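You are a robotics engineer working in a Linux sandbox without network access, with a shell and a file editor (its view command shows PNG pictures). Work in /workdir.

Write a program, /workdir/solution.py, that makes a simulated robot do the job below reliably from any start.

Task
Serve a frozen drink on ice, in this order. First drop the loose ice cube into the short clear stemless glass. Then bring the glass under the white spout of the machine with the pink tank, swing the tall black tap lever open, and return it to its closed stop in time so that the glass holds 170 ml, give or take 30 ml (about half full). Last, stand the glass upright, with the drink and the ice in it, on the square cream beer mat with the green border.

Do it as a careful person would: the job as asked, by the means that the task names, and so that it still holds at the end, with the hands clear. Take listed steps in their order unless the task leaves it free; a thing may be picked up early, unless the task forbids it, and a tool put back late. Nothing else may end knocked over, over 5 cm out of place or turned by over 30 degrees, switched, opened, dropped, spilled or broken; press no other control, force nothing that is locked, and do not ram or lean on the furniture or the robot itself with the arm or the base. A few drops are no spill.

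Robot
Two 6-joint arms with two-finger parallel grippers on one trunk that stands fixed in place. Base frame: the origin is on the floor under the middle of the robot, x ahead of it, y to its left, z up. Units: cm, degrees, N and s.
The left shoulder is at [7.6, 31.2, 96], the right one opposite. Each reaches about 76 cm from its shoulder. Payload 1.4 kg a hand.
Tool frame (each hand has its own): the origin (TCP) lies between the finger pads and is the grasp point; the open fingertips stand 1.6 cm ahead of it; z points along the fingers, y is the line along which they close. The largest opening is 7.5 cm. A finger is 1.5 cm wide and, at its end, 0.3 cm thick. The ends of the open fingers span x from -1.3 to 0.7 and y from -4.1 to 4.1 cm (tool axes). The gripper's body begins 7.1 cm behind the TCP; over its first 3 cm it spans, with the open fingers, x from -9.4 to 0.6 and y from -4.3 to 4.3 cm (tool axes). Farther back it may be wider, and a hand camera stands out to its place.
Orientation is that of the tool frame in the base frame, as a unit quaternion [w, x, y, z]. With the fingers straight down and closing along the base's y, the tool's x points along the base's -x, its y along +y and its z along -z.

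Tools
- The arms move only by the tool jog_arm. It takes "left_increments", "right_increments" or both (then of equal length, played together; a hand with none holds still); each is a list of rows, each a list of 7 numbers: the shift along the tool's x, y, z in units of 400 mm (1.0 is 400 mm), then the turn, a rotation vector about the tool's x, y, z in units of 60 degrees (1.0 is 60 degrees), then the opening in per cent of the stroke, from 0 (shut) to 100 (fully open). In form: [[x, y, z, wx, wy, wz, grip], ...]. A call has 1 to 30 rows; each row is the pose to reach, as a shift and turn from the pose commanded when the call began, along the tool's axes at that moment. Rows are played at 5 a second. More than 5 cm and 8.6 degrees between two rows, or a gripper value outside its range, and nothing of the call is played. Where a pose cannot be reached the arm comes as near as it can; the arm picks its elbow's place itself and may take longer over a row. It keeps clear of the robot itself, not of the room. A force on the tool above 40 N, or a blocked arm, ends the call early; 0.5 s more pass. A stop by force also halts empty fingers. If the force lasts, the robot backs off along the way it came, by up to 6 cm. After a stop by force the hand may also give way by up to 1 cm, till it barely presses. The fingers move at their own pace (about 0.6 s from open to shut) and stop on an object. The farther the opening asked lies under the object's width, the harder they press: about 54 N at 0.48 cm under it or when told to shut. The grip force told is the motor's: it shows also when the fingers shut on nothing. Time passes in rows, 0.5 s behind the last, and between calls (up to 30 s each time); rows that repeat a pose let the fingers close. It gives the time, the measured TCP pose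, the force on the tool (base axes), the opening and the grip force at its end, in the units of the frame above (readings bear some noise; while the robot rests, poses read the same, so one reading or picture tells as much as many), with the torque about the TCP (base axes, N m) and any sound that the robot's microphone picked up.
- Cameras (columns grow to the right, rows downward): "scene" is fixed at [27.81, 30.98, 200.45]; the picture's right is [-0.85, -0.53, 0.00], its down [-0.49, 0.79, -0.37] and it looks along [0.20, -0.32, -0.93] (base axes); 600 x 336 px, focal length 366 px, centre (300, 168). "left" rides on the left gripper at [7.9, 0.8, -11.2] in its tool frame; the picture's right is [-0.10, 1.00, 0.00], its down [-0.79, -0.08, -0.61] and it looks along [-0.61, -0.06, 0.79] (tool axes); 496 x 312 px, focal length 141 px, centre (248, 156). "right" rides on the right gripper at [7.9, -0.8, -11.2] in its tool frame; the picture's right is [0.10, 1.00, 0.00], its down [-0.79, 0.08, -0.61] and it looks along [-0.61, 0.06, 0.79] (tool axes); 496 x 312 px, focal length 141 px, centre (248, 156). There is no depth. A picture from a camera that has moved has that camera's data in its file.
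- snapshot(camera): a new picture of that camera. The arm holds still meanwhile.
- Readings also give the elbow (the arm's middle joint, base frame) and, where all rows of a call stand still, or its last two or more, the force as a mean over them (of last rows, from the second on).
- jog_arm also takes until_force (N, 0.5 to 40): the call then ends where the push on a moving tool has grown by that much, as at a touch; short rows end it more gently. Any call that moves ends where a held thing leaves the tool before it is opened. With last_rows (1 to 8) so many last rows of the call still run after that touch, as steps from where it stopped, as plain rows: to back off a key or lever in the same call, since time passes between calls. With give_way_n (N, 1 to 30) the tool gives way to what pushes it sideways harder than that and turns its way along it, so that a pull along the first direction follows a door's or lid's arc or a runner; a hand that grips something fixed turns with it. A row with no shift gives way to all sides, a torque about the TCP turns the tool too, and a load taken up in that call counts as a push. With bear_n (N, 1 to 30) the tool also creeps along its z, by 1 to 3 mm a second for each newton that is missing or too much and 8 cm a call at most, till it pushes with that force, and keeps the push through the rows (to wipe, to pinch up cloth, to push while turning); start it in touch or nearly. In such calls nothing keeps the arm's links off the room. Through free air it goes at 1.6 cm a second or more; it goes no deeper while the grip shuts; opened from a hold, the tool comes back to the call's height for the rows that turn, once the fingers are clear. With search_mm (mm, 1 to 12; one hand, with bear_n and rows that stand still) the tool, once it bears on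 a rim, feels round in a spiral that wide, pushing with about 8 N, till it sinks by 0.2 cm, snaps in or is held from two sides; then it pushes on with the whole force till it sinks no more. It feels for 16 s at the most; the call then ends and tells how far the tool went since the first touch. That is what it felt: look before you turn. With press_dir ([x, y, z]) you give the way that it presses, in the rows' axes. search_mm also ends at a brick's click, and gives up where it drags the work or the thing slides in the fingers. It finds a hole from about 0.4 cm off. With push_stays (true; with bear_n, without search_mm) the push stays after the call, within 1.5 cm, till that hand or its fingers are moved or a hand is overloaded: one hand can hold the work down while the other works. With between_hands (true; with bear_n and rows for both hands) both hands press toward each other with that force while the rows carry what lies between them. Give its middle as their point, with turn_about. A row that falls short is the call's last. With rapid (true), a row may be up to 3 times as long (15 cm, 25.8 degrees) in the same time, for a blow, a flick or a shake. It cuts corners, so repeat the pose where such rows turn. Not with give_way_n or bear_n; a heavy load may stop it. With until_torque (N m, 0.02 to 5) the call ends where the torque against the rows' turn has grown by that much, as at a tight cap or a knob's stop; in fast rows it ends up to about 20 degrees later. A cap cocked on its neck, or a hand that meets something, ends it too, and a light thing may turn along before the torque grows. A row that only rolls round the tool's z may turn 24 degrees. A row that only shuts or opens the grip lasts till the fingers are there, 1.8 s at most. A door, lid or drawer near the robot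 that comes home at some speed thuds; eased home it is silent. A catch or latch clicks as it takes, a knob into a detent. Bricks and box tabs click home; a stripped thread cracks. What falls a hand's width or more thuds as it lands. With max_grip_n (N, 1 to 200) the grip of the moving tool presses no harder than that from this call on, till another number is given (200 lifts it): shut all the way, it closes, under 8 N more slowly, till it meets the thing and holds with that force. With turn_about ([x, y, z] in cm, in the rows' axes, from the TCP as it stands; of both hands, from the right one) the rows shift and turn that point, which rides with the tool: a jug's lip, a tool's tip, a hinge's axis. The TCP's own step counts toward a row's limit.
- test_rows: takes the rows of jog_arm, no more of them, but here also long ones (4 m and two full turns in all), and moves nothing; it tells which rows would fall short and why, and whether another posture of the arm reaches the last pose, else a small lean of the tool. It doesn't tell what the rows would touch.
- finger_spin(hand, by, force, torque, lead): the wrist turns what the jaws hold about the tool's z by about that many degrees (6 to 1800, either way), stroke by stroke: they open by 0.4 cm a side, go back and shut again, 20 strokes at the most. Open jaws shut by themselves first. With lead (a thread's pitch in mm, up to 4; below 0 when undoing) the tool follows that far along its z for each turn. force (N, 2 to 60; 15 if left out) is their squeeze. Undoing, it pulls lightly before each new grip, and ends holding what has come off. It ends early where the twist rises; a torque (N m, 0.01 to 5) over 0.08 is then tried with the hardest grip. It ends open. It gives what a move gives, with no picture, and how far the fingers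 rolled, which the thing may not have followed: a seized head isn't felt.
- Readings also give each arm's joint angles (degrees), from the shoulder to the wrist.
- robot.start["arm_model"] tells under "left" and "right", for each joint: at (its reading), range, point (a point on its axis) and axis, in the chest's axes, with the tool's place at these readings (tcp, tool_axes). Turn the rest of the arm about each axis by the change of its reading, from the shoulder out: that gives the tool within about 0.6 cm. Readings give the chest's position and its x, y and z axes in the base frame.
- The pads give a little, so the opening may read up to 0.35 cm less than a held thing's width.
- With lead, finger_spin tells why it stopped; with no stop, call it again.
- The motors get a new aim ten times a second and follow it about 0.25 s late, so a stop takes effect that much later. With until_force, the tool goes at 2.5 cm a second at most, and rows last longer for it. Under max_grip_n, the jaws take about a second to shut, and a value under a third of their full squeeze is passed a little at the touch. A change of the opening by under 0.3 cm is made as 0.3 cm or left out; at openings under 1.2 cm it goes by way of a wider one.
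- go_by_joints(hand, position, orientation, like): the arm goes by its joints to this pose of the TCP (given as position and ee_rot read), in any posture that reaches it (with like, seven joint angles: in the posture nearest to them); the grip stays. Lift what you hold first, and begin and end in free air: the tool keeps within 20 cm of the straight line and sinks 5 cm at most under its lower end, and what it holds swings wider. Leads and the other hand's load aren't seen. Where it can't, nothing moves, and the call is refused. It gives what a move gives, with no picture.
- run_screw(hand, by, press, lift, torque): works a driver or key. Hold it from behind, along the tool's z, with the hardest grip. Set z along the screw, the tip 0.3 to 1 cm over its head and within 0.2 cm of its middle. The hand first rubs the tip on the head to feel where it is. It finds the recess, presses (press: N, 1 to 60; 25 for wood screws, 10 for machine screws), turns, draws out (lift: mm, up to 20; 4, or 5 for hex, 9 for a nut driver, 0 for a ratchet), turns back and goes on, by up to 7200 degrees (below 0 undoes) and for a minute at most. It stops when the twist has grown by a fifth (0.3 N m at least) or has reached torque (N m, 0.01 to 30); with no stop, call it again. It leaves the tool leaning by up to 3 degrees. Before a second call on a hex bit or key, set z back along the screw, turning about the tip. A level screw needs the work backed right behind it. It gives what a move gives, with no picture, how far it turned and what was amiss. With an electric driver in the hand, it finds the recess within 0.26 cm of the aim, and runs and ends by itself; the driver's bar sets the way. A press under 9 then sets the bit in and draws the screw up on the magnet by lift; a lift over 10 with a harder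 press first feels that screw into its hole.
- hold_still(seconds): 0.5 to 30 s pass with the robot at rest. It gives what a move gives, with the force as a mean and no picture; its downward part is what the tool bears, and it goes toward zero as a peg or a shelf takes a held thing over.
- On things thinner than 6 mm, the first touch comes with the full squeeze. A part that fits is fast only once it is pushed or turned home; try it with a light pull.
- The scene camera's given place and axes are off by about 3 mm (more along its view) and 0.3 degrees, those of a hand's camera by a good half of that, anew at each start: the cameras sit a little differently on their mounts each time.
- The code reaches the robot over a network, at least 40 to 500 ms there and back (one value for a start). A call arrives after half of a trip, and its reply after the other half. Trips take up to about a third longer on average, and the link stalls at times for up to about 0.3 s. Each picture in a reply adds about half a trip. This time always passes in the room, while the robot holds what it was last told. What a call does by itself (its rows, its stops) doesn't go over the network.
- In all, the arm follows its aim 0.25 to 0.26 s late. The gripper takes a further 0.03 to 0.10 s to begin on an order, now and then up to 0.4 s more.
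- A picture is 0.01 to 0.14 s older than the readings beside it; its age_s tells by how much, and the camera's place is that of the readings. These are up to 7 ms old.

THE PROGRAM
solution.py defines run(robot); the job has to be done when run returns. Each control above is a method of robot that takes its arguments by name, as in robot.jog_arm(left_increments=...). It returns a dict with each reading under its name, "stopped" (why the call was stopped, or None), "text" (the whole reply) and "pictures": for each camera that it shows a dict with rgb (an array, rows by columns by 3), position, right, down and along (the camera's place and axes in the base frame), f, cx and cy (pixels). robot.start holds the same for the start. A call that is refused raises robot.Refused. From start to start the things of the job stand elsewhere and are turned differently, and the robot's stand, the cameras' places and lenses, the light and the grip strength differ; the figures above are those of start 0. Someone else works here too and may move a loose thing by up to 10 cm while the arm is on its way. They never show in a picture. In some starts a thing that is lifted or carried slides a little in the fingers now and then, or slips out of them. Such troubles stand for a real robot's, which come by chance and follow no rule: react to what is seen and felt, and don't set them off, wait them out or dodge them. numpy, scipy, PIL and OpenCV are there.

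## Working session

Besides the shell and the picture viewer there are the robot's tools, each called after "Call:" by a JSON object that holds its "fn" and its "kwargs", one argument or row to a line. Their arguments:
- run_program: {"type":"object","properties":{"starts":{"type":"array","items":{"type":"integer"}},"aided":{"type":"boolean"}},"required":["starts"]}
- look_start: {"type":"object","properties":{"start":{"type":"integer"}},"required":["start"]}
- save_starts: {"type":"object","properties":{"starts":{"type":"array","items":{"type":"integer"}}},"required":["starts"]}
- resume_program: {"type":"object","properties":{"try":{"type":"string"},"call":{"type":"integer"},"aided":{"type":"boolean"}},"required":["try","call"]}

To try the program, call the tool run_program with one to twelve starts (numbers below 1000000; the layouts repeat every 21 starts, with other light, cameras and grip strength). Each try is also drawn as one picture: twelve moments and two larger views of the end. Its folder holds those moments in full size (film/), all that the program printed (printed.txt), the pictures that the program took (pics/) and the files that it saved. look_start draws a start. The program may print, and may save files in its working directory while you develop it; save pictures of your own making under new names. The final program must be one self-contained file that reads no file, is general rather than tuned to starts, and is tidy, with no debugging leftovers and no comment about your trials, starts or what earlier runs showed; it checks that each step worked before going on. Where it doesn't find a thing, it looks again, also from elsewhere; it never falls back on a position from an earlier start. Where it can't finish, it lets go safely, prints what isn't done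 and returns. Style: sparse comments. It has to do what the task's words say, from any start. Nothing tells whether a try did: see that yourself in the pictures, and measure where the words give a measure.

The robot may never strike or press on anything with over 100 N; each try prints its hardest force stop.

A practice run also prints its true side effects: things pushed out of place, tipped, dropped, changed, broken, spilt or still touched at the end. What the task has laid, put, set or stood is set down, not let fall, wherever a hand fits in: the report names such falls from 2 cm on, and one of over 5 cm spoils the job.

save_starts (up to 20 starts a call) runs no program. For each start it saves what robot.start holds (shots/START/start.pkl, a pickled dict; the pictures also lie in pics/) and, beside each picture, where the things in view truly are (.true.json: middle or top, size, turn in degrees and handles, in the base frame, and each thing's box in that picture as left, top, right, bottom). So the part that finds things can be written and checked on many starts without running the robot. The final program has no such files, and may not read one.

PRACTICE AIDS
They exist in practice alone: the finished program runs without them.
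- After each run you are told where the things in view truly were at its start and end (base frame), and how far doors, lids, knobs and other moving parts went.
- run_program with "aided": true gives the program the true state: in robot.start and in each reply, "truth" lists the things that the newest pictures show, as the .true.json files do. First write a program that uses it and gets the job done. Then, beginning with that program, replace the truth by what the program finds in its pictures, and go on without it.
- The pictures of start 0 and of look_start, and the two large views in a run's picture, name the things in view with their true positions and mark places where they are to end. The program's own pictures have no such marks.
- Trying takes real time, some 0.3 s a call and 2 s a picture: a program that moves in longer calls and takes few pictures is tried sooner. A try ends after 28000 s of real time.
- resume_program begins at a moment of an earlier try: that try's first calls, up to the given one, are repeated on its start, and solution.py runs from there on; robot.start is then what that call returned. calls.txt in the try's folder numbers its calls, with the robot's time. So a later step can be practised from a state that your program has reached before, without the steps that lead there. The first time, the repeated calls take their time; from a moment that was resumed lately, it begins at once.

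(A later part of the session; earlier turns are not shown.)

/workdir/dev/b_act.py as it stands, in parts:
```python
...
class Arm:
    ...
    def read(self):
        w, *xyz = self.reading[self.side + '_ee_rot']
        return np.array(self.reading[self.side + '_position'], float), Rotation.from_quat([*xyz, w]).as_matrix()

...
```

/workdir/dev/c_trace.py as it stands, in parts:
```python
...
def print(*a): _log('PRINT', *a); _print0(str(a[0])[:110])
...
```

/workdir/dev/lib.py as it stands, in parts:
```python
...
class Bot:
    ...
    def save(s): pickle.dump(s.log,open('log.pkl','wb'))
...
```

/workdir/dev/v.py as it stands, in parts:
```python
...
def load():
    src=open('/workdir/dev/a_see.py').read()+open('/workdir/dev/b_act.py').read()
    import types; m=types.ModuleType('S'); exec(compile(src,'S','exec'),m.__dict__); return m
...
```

View /workdir/dev/sheet59.png

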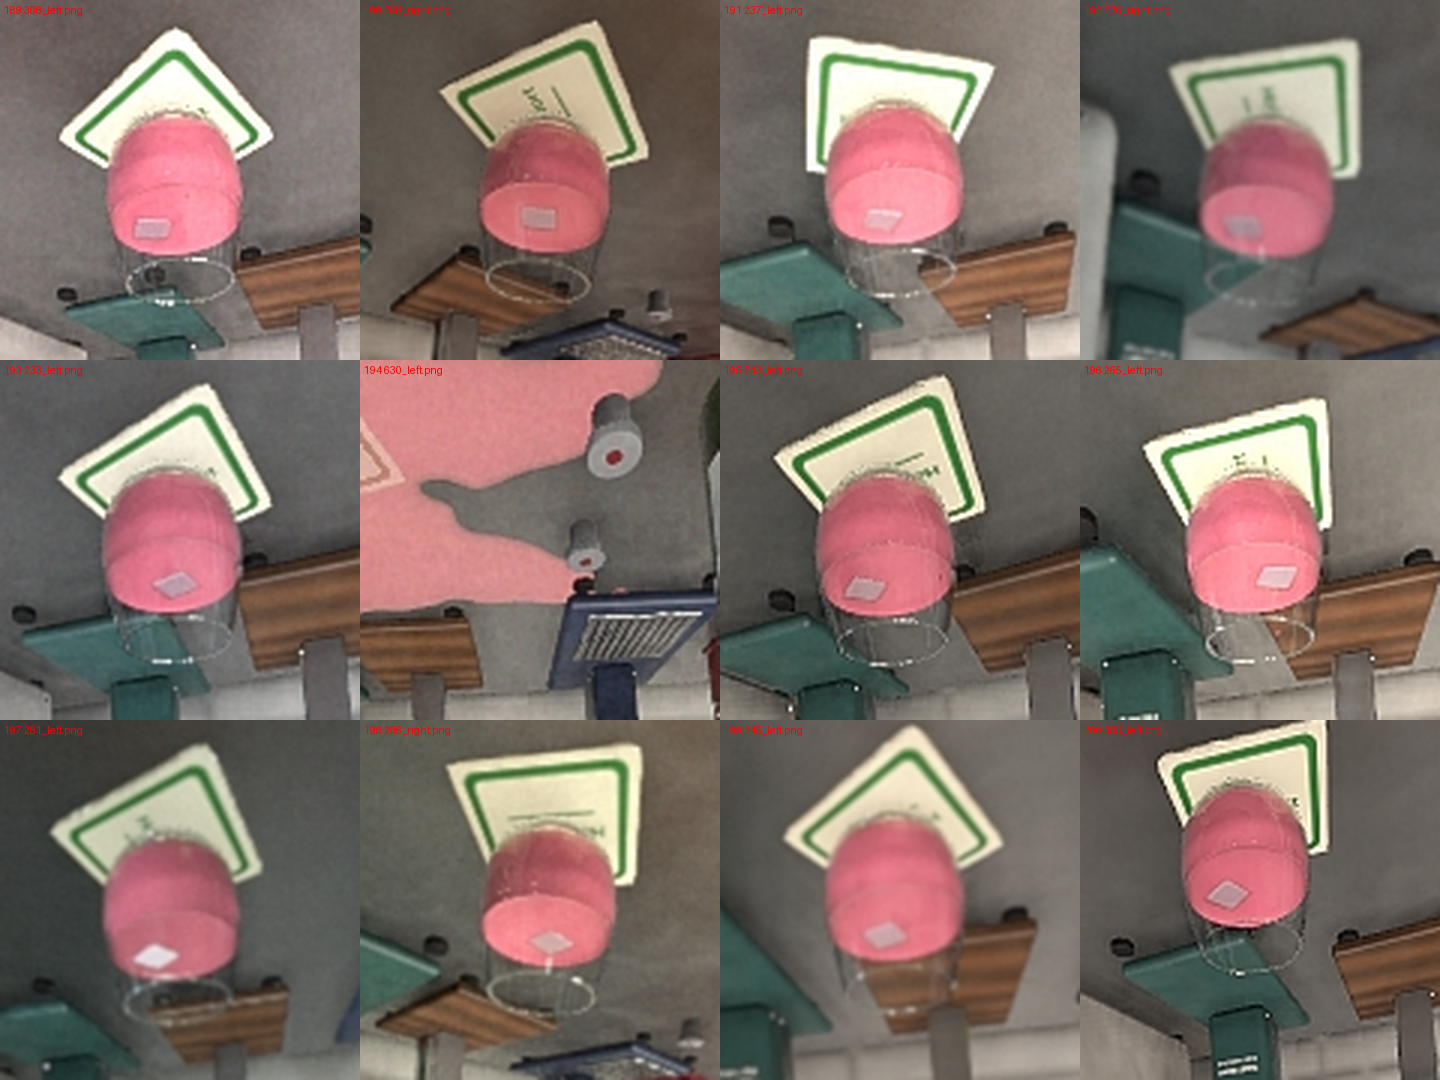

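```bash
cd /workdir && sed -n 1,420p dev/b_act.py
```

```text
# The arms

OPEN = 7.5
ROWS = 30
HAND = np.array([  # balls about the half-open fingers, the body and the camera: tool x, y, z and radius
    *[[x, side * y, z, r] for side in (-1, 1) for x, y, z, r in (
        (-0.3, 2.4, 0.6, 1.0), (-1.0, 2.6, -2.5, 1.5), *[(x, 4.1, -5.6, 1.1) for x in (-0.4, -2, -4, -6, -8.6)])],
    [-4.4, 0, -10, 6.0], [8.5, 0.8, -12, 2.8], [3, 0, -13, 3.0]])
TWISTS = grid(*[span(8, 1)] * 3)


class Setback(Exception):
    """A step went wrong, and may be tried again."""


def drawn_back(place, heading, x):
    """The place, drawn back against the heading till it lies no farther out than x."""
    ahead = toward(heading)
    return place[:3] - ahead * max(place[0] - x, 0) / max(ahead[0], 0.5)


class Arm:
    """Takes and gives true poses: the motors' readings are set right by what the hand's camera sees."""

    def __init__(self, robot, side):
        self.robot, self.side = robot, side
        self.inward = -1 if side == 'left' else 1
        self.foot = np.array([6.0, -30.0 * self.inward, 0.0])
        self.reading = robot.start
        self.sent = self.read()
        self.twist = np.eye(3)
        self.votes = np.zeros(len(TWISTS))
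        self.rise, self.rise_weight = 0.0, 0.0
        self.trim, self.sag = np.zeros(6), 0.0
        self.opening = OPEN
        self.holding = None
        self.parked = self.astray = False

    def read(self):
        w, *xyz = self.reading[self.side + '_ee_rot']
        return np.array(self.reading[self.side + '_position'], float), Rotation.from_quat([*xyz, w]).as_matrix()

    def pose(self):
        position, axes = self.read()
        return position + UP * self.rise, axes @ self.twist

    def for_motors(self, position, axes):
        out = toward(self.bearing(position))
        return (position + self.trim[:3] + self.sag * (UP + 0.33 * out) - UP * self.rise,
                turn(self.trim[3:] + 1.6 * self.sag * np.cross(out, UP)) @ axes @ self.twist.T)

    def width(self):
        return self.reading[self.side + '_grip_width']

    def bearing(self, place):
        return heading_of(place[:3] - self.foot)

    def reaches(self, position, axes, stretch=50.6):
        """Whether the pose leaves the elbow bent, for a straight arm shakes, and the wrist within its range."""
        axes = axes @ self.twist.T
        wrist = position - UP * (96 + self.rise) - self.foot - 16.65 * axes[:, 2] - 4.4 * axes[:, 0]
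        out = toward(heading_of(wrist))
        pointing = unit(np.array([axes[:, 2] @ out, axes[2, 2]]))
        r, z = np.array([wrist @ out - 2, wrist[2]]) - 7.4 * pointing
        if not 13 < np.hypot(r, z) < stretch:
            return False
        bend = np.arccos((r * r + z * z - 26.4 ** 2 - 25.22 ** 2) / (2 * 26.4 * 25.22))
        forearm = np.arctan2(r, z) - np.arctan2(25.22 * np.sin(bend), 26.4 + 25.22 * np.cos(bend)) + bend
        return abs(np.degrees(np.arctan2(*pointing) - forearm) - 13.76) < 84

    def post(self, inward, distance, height, pitch):
        heading = self.inward * inward
        return self.foot + toward(heading) * distance + UP * height, facing(heading, pitch)

    def play(self, poses, **options):
        origin, axes = self.sent
        rows = [[*(p - origin) @ axes / 40, *degrees_of(axes.T @ r) / 60, self.opening / OPEN * 100] for p, r in poses]
        self.reading = self.robot.jog_arm(**{self.side + '_increments': np.array(rows).tolist()}, **options)
        self.sent, self.parked = poses[-1], False
        if self.reading['stopped'] or 'out of reach' in self.reading['text']:
            self.sent, self.trim, self.astray = self.read(), np.zeros(6), True
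            raise Setback(f"the {self.side} arm {self.reading['stopped'] or 'fell short'}")

    def way(self, origin, pose, pace):
        (start, axes), (end, end_axes) = origin, self.for_motors(*pose)
        swing = degrees_of(axes.T @ end_axes)
        count = min(int(1.5 * max(np.linalg.norm(end - start), np.linalg.norm(swing) / 2) / pace) + 2, ROWS)
        t = np.arange(1, count + 1) / count
        return [(start + (end - start) * u, axes @ turn(swing * u)) for u in t * t * (3 - 2 * t)]

    def glide(self, pose, pace=3.0):
        self.play(self.way(self.sent, pose, pace))

    def travel(self, pose):
        if pose is None:
            raise Setback(f'the {self.side} arm cannot reach')
        self.trim = np.zeros(6)
        self.glide(pose)

    def come_to(self, pose):
        """Lines up over the counter's edge first, so that the hand goes in lengthwise."""
        if pose is not None:
            position, axes = pose
            if position[0] > EDGE + 4 and abs((self.pose()[0] - position) @ axes[:, 1]) > 6:
                self.travel((drawn_back(position, heading_of(axes[:, 2]), EDGE + 4), axes))
        self.travel(pose)

    def ease(self, poses, pace):
        """Makes up for friction: the hand stays low on its way up or inward, high on its way down."""
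        rows = [self.sent]
        for (start, _), (end, axes) in zip([self.pose(), *poses], poses):
            climb, inward = end[2] - start[2], apart(start, self.foot) - apart(end, self.foot)
            steep = abs(climb) > 0.25 * apart(start, end)
            self.trim[2] = np.clip(climb, -0.5, 0.9) if steep else np.clip(2 * inward, 0, 0.6)
            rows += self.way(rows[-1], (end, axes), pace)
        for first in range(1, len(rows), ROWS):
            self.play(rows[first:first + ROWS])

    def reach(self, pose, tolerance=0.25, pace=2.0):
        self.ease([pose], pace)
        self.settle(pose, tolerance)

    def settle(self, pose, tolerance):
        limit = np.repeat([2.0, 4.0], 3)
        for _ in range(4):
            position, axes = self.pose()
            miss = np.r_[pose[0] - position, degrees_of(pose[1] @ axes.T)]
            if np.linalg.norm(miss[:3] * [1, 1, 0.7]) < tolerance and np.linalg.norm(miss[3:]) < 2.5:
                break
            self.trim = np.clip(self.trim + 0.9 * miss, -limit, limit)
            self.glide(pose, 1.0)

    def grip(self, opening, force=40):
        self.opening = opening
        self.play([self.sent] * 4, max_grip_n=force)
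        return self.width()

    def release(self):
        """The motor leaves out a small change of the opening; a firm squeeze makes it a larger one."""
        for force in (25, 50, 50):
            if self.grip(OPEN) > 6 and self.reading[self.side + '_grasp_force'] < 4:
                self.holding = None
                return
            self.grip(0, force)
        raise Setback('the fingers do not open')

    def release_over_rim(self):
        """Shut fingertips may be inside the glass, and would catch it by the rim if they opened wide there."""
        position, axes = self.pose()
        self.sag = 0.0
        if self.width() < 5.5:
            self.grip(self.grip(0, GLASS_SQUEEZE) + 1.5)
            self.reach((position + 2 * UP - 2 * axes[:, 2], axes), 0.6, 1.5)
        self.release()

    def rest(self):
        for _ in range(5):
            before = self.read()[0]
            self.reading = self.robot.hold_still(seconds=0.5)
            if np.linalg.norm(self.read()[0] - before) < 0.12:
                break

    def unfold(self):
        inward = self.inward * self.bearing(self.read()[0])
        self.travel(self.post(inward, 27, 104, 72))
        self.travel(self.post(inward / 2, 28, 107, 66))
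        self.park()

    def withdraw(self):
        position, axes = self.pose()
        heading = heading_of(axes[:, 2])
        if position[0] > EDGE - 3 and position[2] < COUNTER + 10:
            position[2] = COUNTER + 12
            while position[0] > EDGE and not self.reaches(position, axes):
                position -= toward(heading)
            self.travel((position, axes))
        if position[0] > EDGE + 4:
            position[2] = max(position[2], COUNTER + 14)
            self.travel((drawn_back(position, heading, EDGE), axes))

    def park(self):
        if self.parked:
            return
        self.withdraw()
        self.travel(self.post(-6, 31, 111, 50))
        if self.astray:  # a stop has left the motors' aim unknown
            position, (*xyz, w) = self.sent[0].tolist(), Rotation.from_matrix(self.sent[1]).as_quat().tolist()
            self.reading = self.robot.go_by_joints(hand=self.side, position=position, orientation=[w, *xyz])
        self.parked, self.astray = True, False

    def look(self, calibrate=True):
        if calibrate:
            self.rest()
        view = View(self.robot.snapshot(camera=self.side)['pictures'][self.side])
        position, axes = self.read()
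        if calibrate:
            normals, lengths = view.line_planes()
            self.square_up(normals @ axes, lengths, axes)
        error = axes @ self.twist @ axes.T
        view.eye = position + error @ (view.eye - position) + UP * self.rise
        view.axes = view.axes @ error.T
        return view

    def square_up(self, normals, lengths, axes):
        """Finds the hand's true tilt: most lines in the room run along the base's axes."""
        first = not self.votes.any()
        off = np.abs(np.einsum('qij,nj->qni', axes @ turn(TWISTS), normals)).min(2)
        self.votes += np.exp(-0.5 * (off / 0.014) ** 2) @ lengths
        best = TWISTS[self.votes.argmax()]
        known = not first and np.linalg.norm(best - degrees_of(self.twist)) < 2.5
        prior = self.twist if known else turn(best)
        twist, firmness = prior, 2000 if known else 50
        for blurry in (0.02, 0.015, 0.01, 0.01, 0.007, 0.007, 0.007):
            seen = normals @ twist.T
            along = axes[np.abs(seen @ axes.T).argmin(1)]
            miss, slope = (seen * along).sum(1), np.cross(seen, along)
            weight = lengths * np.minimum(lengths, 60) / (1 + (miss / blurry) ** 2) ** 2
            pull = slope.T @ (weight * miss) + firmness * np.radians(degrees_of(twist @ prior.T))
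            step = np.linalg.solve(slope.T @ (slope * weight[:, None]) + firmness * np.eye(3), pull)
            twist = turn(-np.degrees(step)) @ twist
        self.twist = twist

    def level_by(self, view, seen, height, weight):
        """Sets the arm's height right by a thing whose height is known, and gives the thing's place after that."""
        self.rise_weight = min(self.rise_weight, 2.0) + weight
        shift = (height - seen[2]) * weight / self.rise_weight
        self.rise += shift
        view.eye = view.eye + UP * shift
        return np.r_[seen[:2], seen[2] + shift, seen[3:]]


# The job

GRIP_HEIGHT = 7.6
GRIP_WIDTH = 7.05
TAPER = 0.38  # the width that the glass loses there for each cm of height
GLASS_SQUEEZE = 18  # a harder one shoots the tapered glass out, should it slip
CARRY_GAP = 1.5
BRINK = 4.0  # nearer to the tray than this, the glass has to be over its top
RAMP = 2.0
CARRY_PITCH = {'left': 25, 'right': 21}
SHUT, WIDE = -6, 35
POSTS = [(20, 39, 115, 45), (10, 33, 113, 50), (2, 42, 113, 48), (32, 44, 113, 42)]


def surest(found, least):
    """The best candidate's pose, if it is good enough."""
    return found[0][1] if found and found[0][0] >= least else None


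def agreed(found, least):
    """The mean of the leading candidates, if they are good enough and lie close together."""
    if surest(found, least) is None:
        return None
    scores, places = map(np.array, zip(*found))
    weights = np.maximum(1.2 * scores - scores[0], 0)
    mean = weights @ places / weights.sum()
    return mean if apart(places[weights > 0], mean).max() < 2.2 else None


def swung(grip, angle):
    """The hand's pose once it has pulled the lever over by this angle."""
    swing, handle = turn([0, -angle, 0]), HANDLE - PIVOT
    return grip[0] - handle + swing @ handle, swing @ grip[1]


def shows_ice(view, glass, least, within=1.5):
    """Whether the cube is seen at the bottom of the glass."""
    sight = unit(glass + 1.7 * UP - view.eye)
    return any(score > least and np.linalg.norm(np.cross(ice[:3] - view.eye, sight)) < within
               for score, ice in find_ice(view, glass, within, glass[2] + 0.5))


class Job:
    def __init__(self, robot):
        self.robot = robot
        self.left, self.right = Arm(robot, 'left'), Arm(robot, 'right')
        self.machine = self.glass = self.mat = self.bottle = None
        self.level, self.iced = 0.0, False
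        self.cube = self.ice_way = self.hang = self.pitch = self.first_width = self.lever = None
        self.setbacks = 0

    def other(self, arm):
        return self.right if arm is self.left else self.left

    def use(self, arm):
        self.other(arm).park()
        return arm

    # Places and ways

    def tray_gap(self, place):
        """The distance from the drip tray's edge; below 0 on the tray."""
        beyond = abs(place[..., :2] - self.machine[:2]) - TRAY_HALF
        return np.linalg.norm(np.maximum(beyond, 0), axis=-1) + np.minimum(beyond.max(-1), 0)

    def floor(self, place):
        return COUNTER + TRAY * (self.tray_gap(place) < 0)

    def astride(self, place):
        """Whether a glass there is too near the tray's edge to be stood down."""
        return -1.5 < self.tray_gap(place) < BRINK

    def standing(self, place):
        return np.r_[place[:2], self.floor(place)]

    def leeway(self, place, heading, half_width):
        """The gap between the tall things and the lane that a hand needs on its way to the place."""
        things = KEEP_OFF + [*self.machine[:2], 0, 0]
        if self.bottle is not None:
            things = np.vstack([things, [*self.bottle[:2], BOTTLE_RADIUS(0), 4]])
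        offset = things[:, :2] - place[:2]
        ahead = offset @ toward(heading)[:2] - things[:, 3]
        aside = abs(offset @ toward(heading + 90)[:2]) - half_width
        return (np.where(ahead > 0, np.hypot(ahead, np.maximum(aside, 0)), aside) - things[:, 2]).min()

    def aim(self, arm, place):
        straight = arm.bearing(place)
        swerves = span(25 if self.tray_gap(place) > 0 else 0, 2.5)
        return straight + max(swerves, key=lambda s: min(self.leeway(place, straight + s, 6.3), 2) - 0.04 * abs(s))

    def pointing_at(self, arm, place, back, up, steepest, flattest, stretch=50.6):
        """A pose short of the place and over it, as steep as the arm can; None if it can't."""
        heading = self.aim(arm, place)
        position = place[:3] - back * toward(heading) + UP * up
        poses = ((position, facing(heading, pitch)) for pitch in range(steepest, flattest - 1, -1))
        return next((pose for pose in poses if arm.reaches(*pose, stretch)), None)

    # Looking round

    def locate(self, name, find, first, post=0):
        """Looks over the counter from one place after another till the thing shows."""
        posts = np.roll(POSTS, -post - self.setbacks // 2, 0)
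        for arm in (first, self.other(first)):
            self.use(arm).withdraw()
            for post in posts:
                arm.travel(arm.post(*post))
                place = find(arm.look())
                if place is not None:
                    return place
        arm.park()
        place = find(View(self.robot.snapshot(camera='scene')['pictures']['scene']))
        if place is None:
            raise Setback(f'the {name} is not to be seen')
        return place

    def see_glass(self, view, near=None, radius=12.0):
        floor = COUNTER if near is None else self.floor(near)
        if self.level > 2.5:
            return surest(find_drink(view, near, radius, floor), 0.55)
        found = find_glass(view, near, radius, floor)
        glass = agreed(found, 0.33)
        if glass is None and self.iced:  # against clutter the glass is faint, but the cube in it shows
            return next((place for score, place in found if score > 0.15 and shows_ice(view, place, 0.6)), None)
        return glass

    def locate_glass(self):
        def find(view):
            place = self.see_glass(view)
            if place is None and self.setbacks:
                place = self.see_glass(view, self.machine, 6)
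            return None if place is None else view.at_height(place + 4 * UP, self.floor(place) + 4) - 4 * UP
        self.glass = self.locate('glass', find, self.right)

    def locate_ice(self):
        def find(view):
            ice = surest(find_ice(view), 0.7 if self.setbacks % 2 else 0.8)
            return None if ice is None else view.at_height(ice, COUNTER + ICE / 2)
        return self.locate('ice cube', find, self.left, 1)

    def see_mat(self, view):
        mat = surest(find_mat(view), 0.5 if self.setbacks else 0.65)
        return None if mat is None else view.at_height(mat, COUNTER + 0.15)[:3]

    def sight_machine(self, near):
        view = self.right.look()
        machine = surest(find_machine(view, near), 0.5)
        if machine is not None:
            self.machine = self.right.level_by(view, machine, COUNTER, 1.0 if near is None else 3.0)
        return machine is not None

    def face_machine(self):
        self.use(self.right).travel((self.machine + [-17, 0, 30], facing(0, 20)))
        if not self.sight_machine(self.machine):
            raise Setback('the lever is not to be seen')

    def survey(self):
        for arm in (self.left, self.right):
            if not arm.votes.any():
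                arm.unfold()
                view = arm.look()
                if arm is self.left:
                    self.bottle = surest(find_bottle(view), 0.55)
        for post in ((5, 34, 118, 20), (15, 30, 118, 24), (-8, 32, 118, 24)):
            self.use(self.right).travel(self.right.post(*post))
            if self.sight_machine(None):
                break
        else:
            raise Setback('the machine is not to be seen')
        self.face_machine()
        arm = self.use(self.left)
        arm.travel(arm.post(*POSTS[0]))
        view = arm.look()
        mat = surest(find_mat(view), 0.68)
        if mat is not None:
            arm.level_by(view, mat, COUNTER + 0.15, 1.0)

    # The glass

    def sight_glass(self, arm):
        """Looks at the glass from a little way off; after setbacks, against another background."""
        if self.glass is None:
            self.locate_glass()
        self.use(arm)
        shift = self.setbacks // 2 % 3
        for _ in range(3):
            expected = self.standing(self.glass)
            back, up, *pitches = (12, 16, 28, 24) if self.tray_gap(expected) < 3 else (10, 18, 40, 20)
```

```bash
cd /workdir && sed -n 420,900p dev/b_act.py
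```

```text
            back, up, *pitches = (12, 16, 28, 24) if self.tray_gap(expected) < 3 else (10, 18, 40, 20)
            arm.come_to(self.pointing_at(arm, expected, back + shift, up + 2 * shift, *pitches))
            view = arm.look()
            self.glass = self.see_glass(view, expected)
            if self.glass is None and self.setbacks > 1 and not self.iced:
                self.glass = agreed(find_glass(view, expected, 2.0, expected[2]), 0.26)
            if self.glass is None:
                raise Setback('the glass is not where it was')
            if apart(self.glass, expected) < 3:
                self.glass = arm.level_by(view, self.glass, self.floor(self.glass), 1.0)
                return view
        raise Setback('the glass keeps moving')

    def hover_pose(self, arm, glass):
        if arm.holding == 'ice':
            return self.pointing_at(arm, glass, 1.5, 13.4, 38, 24)
        steep = self.pointing_at(arm, glass, 1.5, 12.3, 37, 26) if self.tray_gap(glass) >= 3 else None
        return steep or self.pointing_at(arm, glass, 4, 10.8, 22, 18)

    def hover(self, arm):
        """Comes over the glass, and makes sure that it is still there."""
        for _ in range(4):
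            pose = self.hover_pose(arm, self.glass)
            arm.come_to(pose)
            view = arm.look()
            if self.level > 2.5:
                score, seen = fit_drink(view, self.glass, self.level, 0.45)
                there = score > 0.55
            else:
                score, seen = view.refine(line_field(view), glass_outline, self.glass,
                                          [[(0.8, 0.1), (0.5, 0.05), (0.5, 0.05)]], 4)
                there = score > 0.1
            if there and apart(seen, self.glass) < 0.9:
                self.glass = 0.3 * self.glass + 0.7 * seen
                return
            arm.travel((pose[0] + 3 * UP - 5 * toward(heading_of(pose[1][:, 2])), pose[1]))
            self.sight_glass(arm)
        raise Setback('the glass keeps moving')

    def can_carry(self, arm, place, stretch=49.5):
        pitch = CARRY_PITCH[arm.side]
        return bool(self.pointing_at(arm, self.standing(place), 0, GRIP_HEIGHT + 2, pitch, pitch, stretch))

    def take_glass(self, arm):
        """Takes the glass that the hand has just sighted."""
        self.hover(arm)
        pose = self.pointing_at(arm, self.glass, 0, GRIP_HEIGHT + 2.2, CARRY_PITCH[arm.side], 17)
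        if pose is None:
            raise Setback('the glass is out of reach')
        arm.reach(pose, 0.4, 1.5)
        arm.reach((self.glass + UP * GRIP_HEIGHT, pose[1]), 0.22, 1.5)
        if 0.25 < abs(arm.grip(0, GLASS_SQUEEZE) - GRIP_WIDTH) < 0.75:  # too near the rim or the belly
            better = arm.pose()[0] + UP * (arm.width() - GRIP_WIDTH) / TAPER
            arm.release()
            arm.reach((better, pose[1]), 0.22, 1.5)
            arm.grip(0, GLASS_SQUEEZE)
        self.first_width = arm.width()
        if not 6.5 < self.first_width < 7.4:
            arm.release_over_rim()
            raise Setback('the fingers missed the glass')
        self.glass = self.standing(self.glass)
        self.hang, self.pitch = arm.pose()[0][2] - self.glass[2], -np.degrees(np.arcsin(pose[1][2, 2]))
        arm.holding, arm.sag = 'glass', 1.15 + volume(self.level) / 75

    def hold_pose(self, arm, place, height):
        """The pose that has the glass's foot at this height. A slide in the fingers shows in their opening."""
        slide = max(self.first_width - arm.width() - 0.04, 0) / TAPER
        position = np.r_[place[:2], height + self.hang + slide]
        return position, facing(self.aim(arm, position), self.pitch)

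    def carry_pose(self, arm, place):
        step_up = TRAY * np.clip((BRINK + RAMP - self.tray_gap(place)) / RAMP, 0, 1)
        return self.hold_pose(arm, place, COUNTER + CARRY_GAP + step_up)

    def stride(self, arm, places, pace):
        poses = [self.carry_pose(arm, place) for place in places]
        arm.trim = np.zeros(6)
        arm.ease(poses, pace)
        if not self.astride(places[-1]):
            self.glass = self.standing(places[-1])
            if arm.width() < min(self.first_width - 0.1, 6.75):
                raise Setback('the glass slips')
        return (poses[-1][0] - arm.pose()[0])[2]

    def convey(self, arm, end):
        """One leg: low and in short, slow steps, but over the tray's edge in one go, as a fall there tips the glass."""
        line = np.linspace(self.glass, end, int(apart(self.glass, end) * 10) + 2)
        by_edge = (self.tray_gap(line) > -RAMP) & (self.tray_gap(line) < BRINK + RAMP)
        marks = np.unique([0, *np.flatnonzero(np.diff(by_edge)), len(line) - 1])
        for first, last in zip(marks, marks[1:]):
            stretch = line[first:last + 1]
            if by_edge[last]:
                corners = np.flatnonzero(np.diff(self.tray_gap(stretch) < BRINK))
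                self.stride(arm, stretch[[*corners, -1]], 2.0)
            elif len(stretch) > 3:
                for place in np.linspace(*stretch[[0, -1]], len(stretch) // 45 + 2)[1:]:
                    droop = self.stride(arm, [place], 0.6)
                    arm.sag += np.clip(0.5 * droop, -0.3, 0.5)
        self.glass = self.standing(end)

    def carry(self, arm, place):
        """Keeps the tall fingers in front of the spout and the machine."""
        lane = self.machine[0] - 4
        stops = [drawn_back(end, self.aim(arm, end), lane if end[1] < self.machine[1] + 25 else np.inf)
                 for end in (self.glass, place)]
        beside = self.machine[1] + TRAY_HALF[1] + BRINK + RAMP + 0.1
        if (stops[0][1] > beside) != (stops[1][1] > beside) and self.floor(self.glass) != self.floor(place):
            stops.insert(1, np.array([lane, beside, 0]))
        arm.trim = np.zeros(6)
        arm.reach(self.carry_pose(arm, self.glass), 0.5, 1.0)
        for end in stops:
            if min(apart(end, self.glass), apart(end, place)) > 1:
                self.convey(arm, end)
        self.convey(arm, place)
        arm.settle(self.carry_pose(arm, place), 0.4)

    def set_down(self, arm):
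        pose = self.hold_pose(arm, self.glass, self.glass[2] - 0.6)
        arm.trim[2] = 0
        arm.glide(pose, 0.6)
        arm.trim, arm.sag = np.zeros(6), 0.0
        arm.glide(pose, 0.6)
        position, axes = arm.pose()
        arm.release()
        arm.glide((position + 3.2 * UP - 0.5 * axes[:, 2], axes), 1.5)
        arm.glide((position + 4.5 * UP - 6 * toward(heading_of(axes[:, 2])), axes))

    def free_spot(self, avoid):
        """A bare place that both arms reach."""
        arm = self.use(self.left)
        arm.withdraw()
        arm.travel(arm.post(*POSTS[0]))
        view = arm.look()
        edges = np.linalg.norm(step_field(np.log(view.rgb[..., 1] + 20), 0.1)[0], axis=2)
        places = grid(self.machine[0] - SET_BACK + np.arange(6.5, 16), np.arange(-12, 14), [COUNTER])
        clutter = view.sample(edges, places[:, None] + grid(span(4, 0.5), span(4, 0.5), [0])).max(1)
        cost = np.maximum(apart(places, self.left.foot), apart(places, self.right.foot)) + 15 * clutter
        cost += 5 * np.maximum(7 - self.tray_gap(places), 0) + 3 * np.maximum(13 - apart(places, avoid), 0)
        return places[cost.argmin()]

    def move_aside(self, arm, avoid):
        spot = self.free_spot(avoid)
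        self.sight_glass(arm)
        self.take_glass(arm)
        self.carry(arm, spot)
        self.set_down(arm)

    # The ice

    def ice_poses(self, ice):
        """The poses to look, to aim and to grip: square to the cube and clear of the glass. None if there are none."""
        arm, best = self.left, (-np.inf, None)
        for swerve, pitch in grid(span(50, 5), np.arange(34, 61, 2)):
            heading = arm.bearing(ice) + swerve
            axes = facing(heading, pitch)
            grip = ice[:3] + 0.9 * UP - toward(heading) * (0.55 if pitch > 38 else 1.1)
            places = grip + 11 * UP - 9 * toward(heading), grip - 4 * axes[:, 2] + UP, grip
            if not all(arm.reaches(place, axes, 50.7) for place in places):
                continue
            balls = np.array([*places, (places[0] + places[1]) / 2])[:, None] + HAND[:, :3] @ axes.T
            gaps = np.hypot(np.maximum(apart(balls, self.glass) - 3.8, 0),
                            np.maximum(balls[..., 2] - COUNTER - GLASS_HEIGHT, 0)) - HAND[:, 3]
            gap = min(gaps.min(), self.leeway(ice, heading, 5.1), 2)
            askew = abs((heading - ice[3] + 45) % 90 - 45)
            merit = 25 * gap - max(askew - 8, 0) - 0.4 * abs(swerve) - 0.7 * abs(pitch - 54)
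            if gap > 0.3 and merit > best[0]:
                best = merit, [(place, axes) for place in places]
        return best[1]

    def sight_ice(self, near, weight):
        view = self.left.look()
        ice = surest(find_ice(view, near), 0.76 if self.setbacks > 1 else 0.82)
        if ice is None:
            raise Setback('the ice cube is not where it was')
        if apart(ice, near) < 3:
            ice = self.left.level_by(view, ice, COUNTER + ICE / 2, weight)
        return view.at_height(ice, COUNTER + ICE / 2)

    def take_ice(self, ice):
        arm = self.use(self.left)
        arm.opening = 5.0
        for _ in range(5):
            planned, poses = ice, self.ice_poses(ice)
            if poses is None:
                raise Setback('there is no way to the ice cube')
            far, near, grip = poses
            arm.come_to(far)
            ice = self.sight_ice(ice, 0.7)
            if apart(ice, planned) > 2:
                continue
            before = ice
            arm.reach((near[0] + ice[:3] - planned[:3], near[1]), 0.4)
            ice = self.sight_ice(ice, 1.5)
            if apart(ice, before) < 1:
                break
            arm.travel(far)
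        else:
            raise Setback('the ice cube keeps moving')
        arm.reach((grip[0] + ice[:3] - planned[:3], grip[1]), 0.3, 1.2)
        position, axes = arm.pose()
        if not 1.9 < arm.grip(0, 20) < 3.6:
            raise Setback('the fingers missed the ice cube')
        arm.holding, self.ice_way = 'ice', (far, (position, axes))
        self.cube = (ice[:3] - position) @ axes * [1, 0, 1]
        arm.glide((position - 2 * axes[:, 2] + 2 * UP, axes), 1.5)
        lifted = drawn_back(ice, heading_of(axes[:, 2]), max(ice[0] - 4, EDGE + 4))
        arm.travel(self.pointing_at(arm, lifted, 0, 12.5, 45, 15) or far)
        if arm.width() < 1.9:
            raise Setback('the ice cube slipped out')

    def check_ice(self):
        view = self.sight_glass(self.left)
        self.iced = shows_ice(view, self.glass, 0.68)
        return self.iced

    def drop_pose(self, glass):
        return self.pointing_at(self.left, glass, 0.5, GLASS_HEIGHT + 3, 45, 24)

    def add_ice(self):
        arm, ice = self.left, None
        if self.glass is None:
            self.locate_glass()
        if not arm.holding:
            if self.cube is not None and self.drop_pose(self.glass) and self.check_ice():
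                return
            ice = self.locate_ice()
        if not self.drop_pose(self.glass + toward(arm.bearing(self.glass))) or not (arm.holding or self.ice_poses(ice)):
            self.move_aside(self.right, self.machine if arm.holding else ice)
        self.sight_glass(arm)
        if not arm.holding:
            self.take_ice(ice)
        self.hover(arm)
        pose = self.drop_pose(self.glass)
        if pose is None:
            raise Setback('the glass is out of reach')
        axes = pose[1]
        arm.reach((self.glass + UP * (GLASS_HEIGHT + 1.5) - axes @ self.cube, axes), 0.3, 1.2)
        arm.holding = None
        arm.grip(4.2)
        arm.glide((arm.pose()[0] + 2 * UP - 2 * axes[:, 2], axes))
        arm.opening = OPEN
        if not self.check_ice():
            raise Setback('the ice cube is not in the glass')

    # The tap

    def bring_to_spout(self):
        arm = self.right
        for _ in range(3):
            self.sight_glass(arm)
            if apart(self.glass, self.machine) < 1.5:
                return
            self.take_glass(arm)
            self.carry(arm, self.machine - [0.4, 0, 0])
            self.set_down(arm)
        raise Setback('the glass is not under the spout')

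    def lever_grip(self):
        """The grip with the fingers as level as the arm's reach over the whole swing allows."""
        for tilt in range(0, 26, 2):
            pose = self.machine + HANDLE, facing(0, -tilt)
            if all(self.right.reaches(*swung(pose, angle), 49.3) for angle in (SHUT, WIDE)):
                return pose
        raise Setback('the lever is out of reach')

    def take_lever(self):
        arm = self.use(self.right)
        arm.travel((self.machine + [-18, 0, 24], facing(0, 24)))
        self.face_machine()
        position, axes = self.lever_grip()
        arm.travel((position - 6 * axes[:, 2], axes))
        arm.reach((position, axes), 0.3, 1.5)
        if not 2.5 < arm.grip(0, 20) < 3.5:
            raise Setback('the fingers missed the lever')
        arm.holding, self.lever = 'lever', arm.sent

    def swing(self, angle, wait=0, stay=0):
        """Turns the held lever to this angle, with so many rows of rest before and after."""
        now = -degrees_of(self.right.sent[1] @ self.lever[1].T)[1]
        angles = [now] * wait + [*np.linspace(now, angle, int(abs(angle - now) / 7.5) + 2)[1:]] + [angle] * stay
        self.right.play([swung(self.lever, a) for a in angles])

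    def leave_lever(self):
        arm = self.right
        arm.release()
        arm.glide((self.machine + HANDLE - [11, 0, 2], self.lever[1]))

    def gauge(self):
        """The amount in the glass, as the left hand sees it."""
        view, level = self.left.look(calibrate=False), max(self.level, 3)
        glass = self.glass
        for reach in (1.2, 0.3):
            score, glass = fit_drink(view, glass, level, reach)
            level = drink_level(view, glass)
        if score < 0.5:
            return 0.0
        self.glass, self.level = glass, level
        return volume(level)

    def gauge_at_rest(self):
        """The amount, once the drink has stopped sloshing."""
        amounts = []
        while len(amounts) < 3 or (np.ptp(amounts[-3:]) > 6 and len(amounts) < 12):
            self.robot.hold_still(seconds=1.5)
            amounts.append(self.gauge())
        return np.median(amounts[-3:])

    def pour(self, amount):
        """Opens wide, throttles, watches the level, and shuts when its rise says that it is time."""
        angle, wait = 9, 0
        times, amounts = [], []
        try:
            if amount < 40:
                self.swing(WIDE, stay=2)
            self.swing(angle)
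            begun = self.right.reading['clock']
            while True:
                times.append(self.robot.hold_still(seconds=0.5)['clock'])
                amounts.append(self.gauge())
                if amounts[-1] < 15 or times[-1] > begun + 60:
                    raise Setback('no drink runs into the glass')
                if len(times) < 2:
                    if amounts[0] > SERVING - 15:
                        break
                    continue
                rate, period = theilslopes(amounts, times)[0], times[-1] - times[-2]
                if rate < 2 and times[-1] - times[0] > 5 and angle < 20:
                    angle, times, amounts = angle + 2, [], []
                    self.swing(angle)
                    continue
                rate = np.average([rate, 6], weights=[len(times) * np.var(times), 3])
                amount = np.median((amounts + rate * (times[-1] - np.array(times)))[-5:])
                remains = (SERVING - amount) / max(rate, 1) - 0.6 * period - 0.25
                if remains < period:
                    wait = int(np.clip(remains * 5, 0, 20))
                    break
        finally:
            self.swing(SHUT, wait, 3)

    def fill(self):
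        if self.setbacks:
            self.bring_to_spout()
        self.take_lever()
        watcher, place = self.left, self.standing(self.glass)
        back = max(17, apart(place, watcher.foot) - 65)
        watcher.travel(self.pointing_at(watcher, place, back + 14, 14, 35, 20))
        watcher.come_to(self.pointing_at(watcher, place, back, 10, 28, 20))
        view = watcher.look()
        amount = self.gauge()
        if not (amount or self.setbacks or shows_ice(view, place, 0.6, 2.5)):
            raise Setback('the glass is no longer under the spout')
        for _ in range(3):
            if amount > SERVING - 15:
                break
            self.pour(amount)
            amount = self.gauge_at_rest()
        self.leave_lever()
        later = self.gauge_at_rest()
        if later > amount + 10:
            raise Setback('the tap still runs')
        if later < SERVING - 25:
            raise Setback('the glass is not full enough')

    # The mat

    def sight_mat(self, arm):
        """The hand that is to carry the glass looks for itself, so that its own errors cancel."""
        self.use(arm).come_to(self.pointing_at(arm, self.mat, 13, 20, 45, 20))
        self.mat = self.see_mat(arm.look())
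        if self.mat is None:
            raise Setback('the mat is not where it was')
        arm.withdraw()

    def serve(self):
        if self.glass is None:
            self.locate_glass()
        self.mat = self.locate('mat', self.see_mat, self.left)
        able = [arm for arm in (self.right, self.left) if self.can_carry(arm, self.glass)] or [self.right]
        arm = min(able, key=lambda arm: apart(self.mat, arm.foot))
        if not self.can_carry(arm, self.mat, 49):
            self.move_aside(arm, self.mat)
            arm = min((self.right, self.left), key=lambda arm: apart(self.mat, arm.foot))
        self.sight_mat(arm)
        if not self.can_carry(arm, self.mat, 50.6):
            raise Setback('the mat is out of reach')
        self.sight_glass(arm)
        if apart(self.glass, self.mat) > 1.5:
            self.take_glass(arm)
            self.carry(arm, self.mat - 0.4 * toward(arm.bearing(self.mat)))
            self.set_down(arm)
        view = self.sight_glass(arm)
        score, mat = fit_mat(view, self.glass)
        if score < 0.4 or apart(view.at_height(mat, COUNTER + 0.15), self.glass) > 2.0:
            raise Setback('the glass is not on the mat')

    def make_safe(self):
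        """Shuts the tap, stands the glass down clear of the tray's edge and draws the hands back."""
        for arm in (self.right, self.left):
            if arm.holding == 'lever':
                with suppress(Setback):
                    arm.reach(swung(self.lever_grip(), SHUT), 0.8)
                self.leave_lever()
            elif arm.holding == 'glass' and arm.width() > 5.5:
                last_stop, self.glass = self.glass, self.standing(arm.pose()[0])
                if self.astride(self.glass):
                    self.convey(arm, last_stop)
                self.set_down(arm)
            elif arm.holding == 'glass':
                self.glass = self.standing(arm.pose()[0])
                arm.release_over_rim()
            elif not (arm.holding == 'ice' and arm.width() > 1.9) and arm.opening < OPEN:
                arm.release()
        for arm in sorted((self.left, self.right), key=lambda arm: arm.pose()[0][2]):
            arm.park()

    def let_go(self):
        self.make_safe()
        arm = self.left
        if arm.holding == 'ice':
            far, grip = self.ice_way
            arm.come_to(far)
            arm.reach(grip, 0.5, 1.2)
            arm.holding = None
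            arm.grip(5.0)
            arm.travel(far)
            arm.park()

    def attempt(self, step):
        self.setbacks = 0
        while self.setbacks < 12:
            try:
                if self.setbacks:
                    self.make_safe()
                step()
                return True
            except (Setback, self.robot.Refused) as trouble:
                print(f'Setback: {trouble}')
                self.setbacks += 1
        return False


def run(robot):
    job = Job(robot)
    steps = [('find the machine', job.survey), ('drop the ice cube into the glass', job.add_ice),
             ('bring the glass under the spout', job.bring_to_spout), ('fill the glass', job.fill),
             ('stand the glass on the mat', job.serve)]
    while steps and job.attempt(steps[0][1]):
        steps.pop(0)
    job.attempt(job.let_go)
    amount = volume(job.level)
    if steps:
        print('Not done: ' + ', '.join(name for name, _ in steps))
    elif abs(amount - SERVING) > 30:
        print(f'Not done as asked: the glass holds about {amount:.0f} ml.')
    else:
        print(f'Served about {amount:.0f} ml on ice.')
```

```bash
cd /workdir && grep -nE "open\(|pickle|truth|\.save|imwrite|np\.load|json|sleep|TODO|trace|debug|import " solution.py; grep -n "print(" solution.py; python3 -m py_compile solution.py && echo compiles; cmp solution.py runs/059_start194/solution.py && echo "same as tried"; awk '$2>275 && $2<320' runs/059_start194/calls.txt; ls runs/059_start194/film; ls runs/059_start194/pics | sed -n 380,470p | tr '\n' ' '
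```

```text
5:from contextlib import suppress
7:import cv2
8:import numpy as np
9:from scipy.interpolate import PchipInterpolator
10:from scipy.spatial.transform import Rotation
11:from scipy.stats import theilslopes
1239:                print(f'Setback: {trouble}')
1254:        print('Not done: ' + ', '.join(name for name, _ in steps))
1256:        print(f'Not done as asked: the glass holds about {amount:.0f} ml.')
1258:        print(f'Served about {amount:.0f} ml on ice.')
compiles
same as tried
174 275.6 s hold_still
175 275.7 s snapshot
176 277.9 s jog_arm
177 278.9 s jog_arm
178 280.3 s jog_arm
179 281.3 s jog_arm
180 283.0 s jog_arm
181 285.8 s jog_arm
182 288.2 s jog_arm
183 291.0 s jog_arm
184 293.6 s jog_arm
185 296.7 s jog_arm
186 298.1 s jog_arm
187 299.7 s jog_arm
188 301.3 s jog_arm
189 302.8 s jog_arm
190 305.0 s jog_arm
191 308.0 s jog_arm
192 308.8 s go_by_joints
193 311.5 s jog_arm
194 312.6 s hold_still
195 312.7 s snapshot
196 314.4 s jog_arm
197 315.5 s hold_still
198 315.6 s snapshot
199 318.7 s jog_arm
00_0s.png
01_37s.png
02_88s.png
03_131s.png
04_185s.png
05_286s.png
06_388s.png
07_526s.png
08_611s.png
09_702s.png
10_814s.png
11_880s.png
```

```bash
cd /workdir && python3 - <<'E'
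import glob,json,os
from PIL import Image, ImageDraw
fs=sorted(glob.glob('runs/059_start194/pics/*.json'))
print(len(fs)); print(open(fs[100]).read()[:600])
sel=[f for f in fs if 180<=int(os.path.basename(f)[:3])<=215]
for f in sel:
    j=json.load(open(f)); print(os.path.basename(f), {k:j[k] for k in j if k in('position','clock','time')})
E
```

```text
166
{"position": [80.49, 75.01, 142.05], "right": [-0.9123, 0.4095, 0.0], "down": [0.1847, 0.4115, -0.8925], "along": [-0.3655, -0.8143, -0.451], "f": 366.1, "cx": 300.0, "cy": 168.0, "age_s": 0.034}
181_left.json {'position': [40.3, -2.39, 101.44]}
186_left.json {'position': [40.34, -2.4, 101.43]}
188_left.json {'position': [40.35, -2.4, 101.43]}
190_left.json {'position': [40.35, -2.4, 101.43]}
196_left.json {'position': [30.2, 21.11, 116.78]}
199_left.json {'position': [30.14, 21.23, 117.1]}
205_right.json {'position': [36.56, -26.55, 107.27]}
208_right.json {'position': [44.35, -26.14, 100.93]}
```

```bash
cd /workdir && ls runs/059_start194/pics/*.png | sed 's#.*/##' | awk -F_ '$1>=200 && $1<=260' | tr '\n' ' '; python3 - <<'E'
import glob,json,os
from PIL import Image, ImageDraw
fs=sorted(glob.glob('runs/059_start194/pics/*.png'))
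sel=[f for f in fs if 205<=int(os.path.basename(f)[:3])<=245][:9]
S=Image.new('RGB',(496*3,312*3))
for i,f in enumerate(sel):
    im=Image.open(f).convert('RGB').resize((496,312))
    ImageDraw.Draw(im).text((4,4),os.path.basename(f),fill=(255,0,0))
    S.paste(im,((i%3)*496,(i//3)*312))
S.save('dev/sheet194.png')
E
```

```text
205_right.png 208_right.png 230_left.png 233_left.png 239_right.png 243_right.png 246_right.png 250_right.png 253_right.png 257_left.png 260_left.png 
```

View /workdir/dev/sheet194.png

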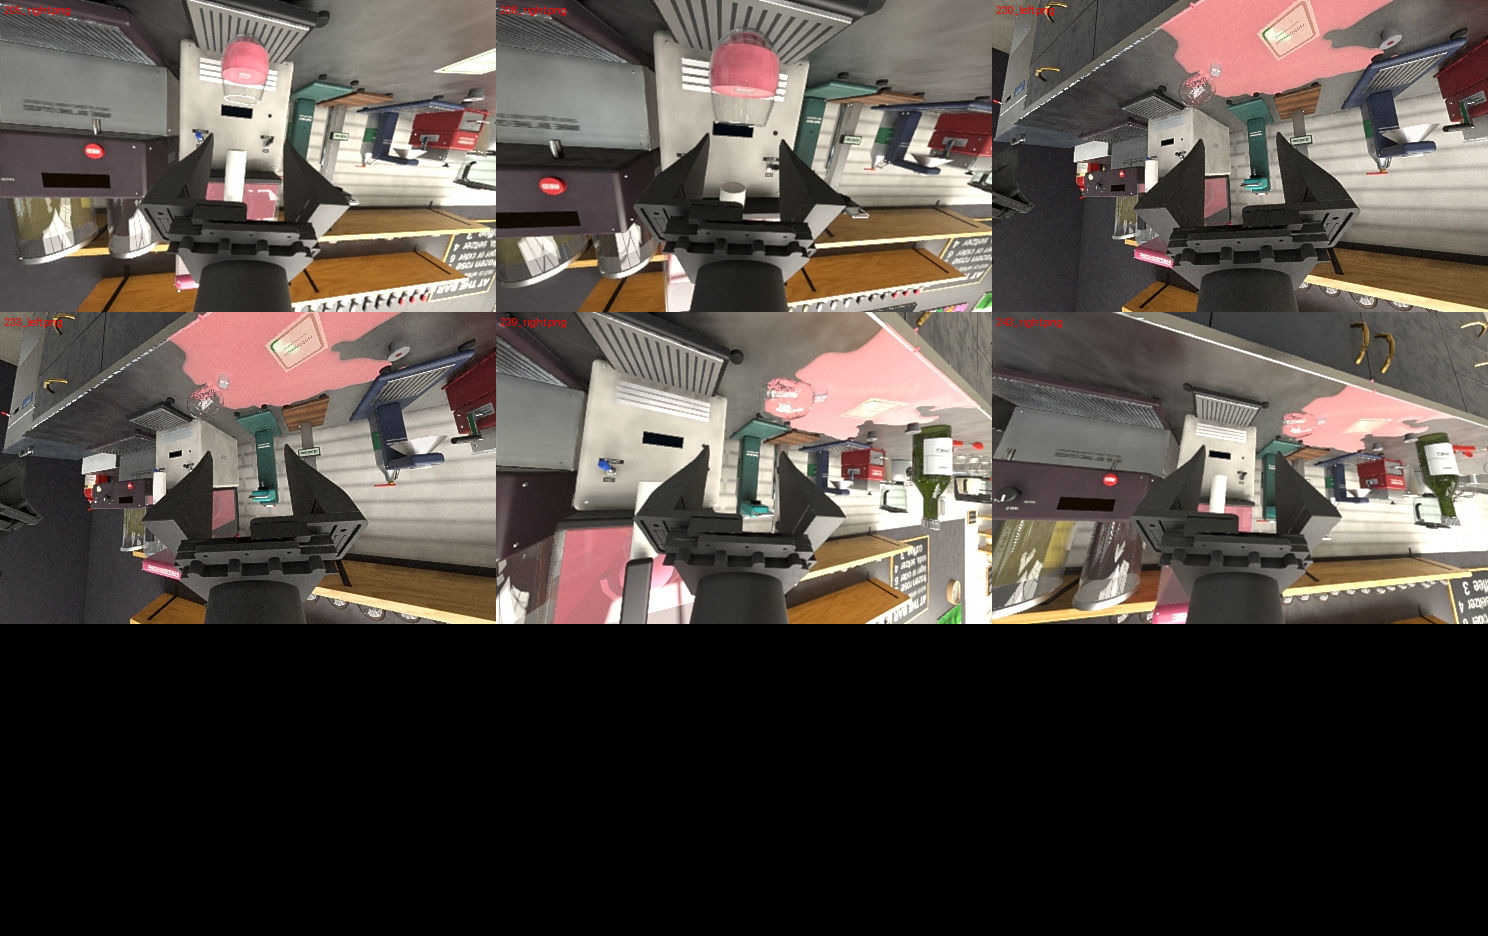

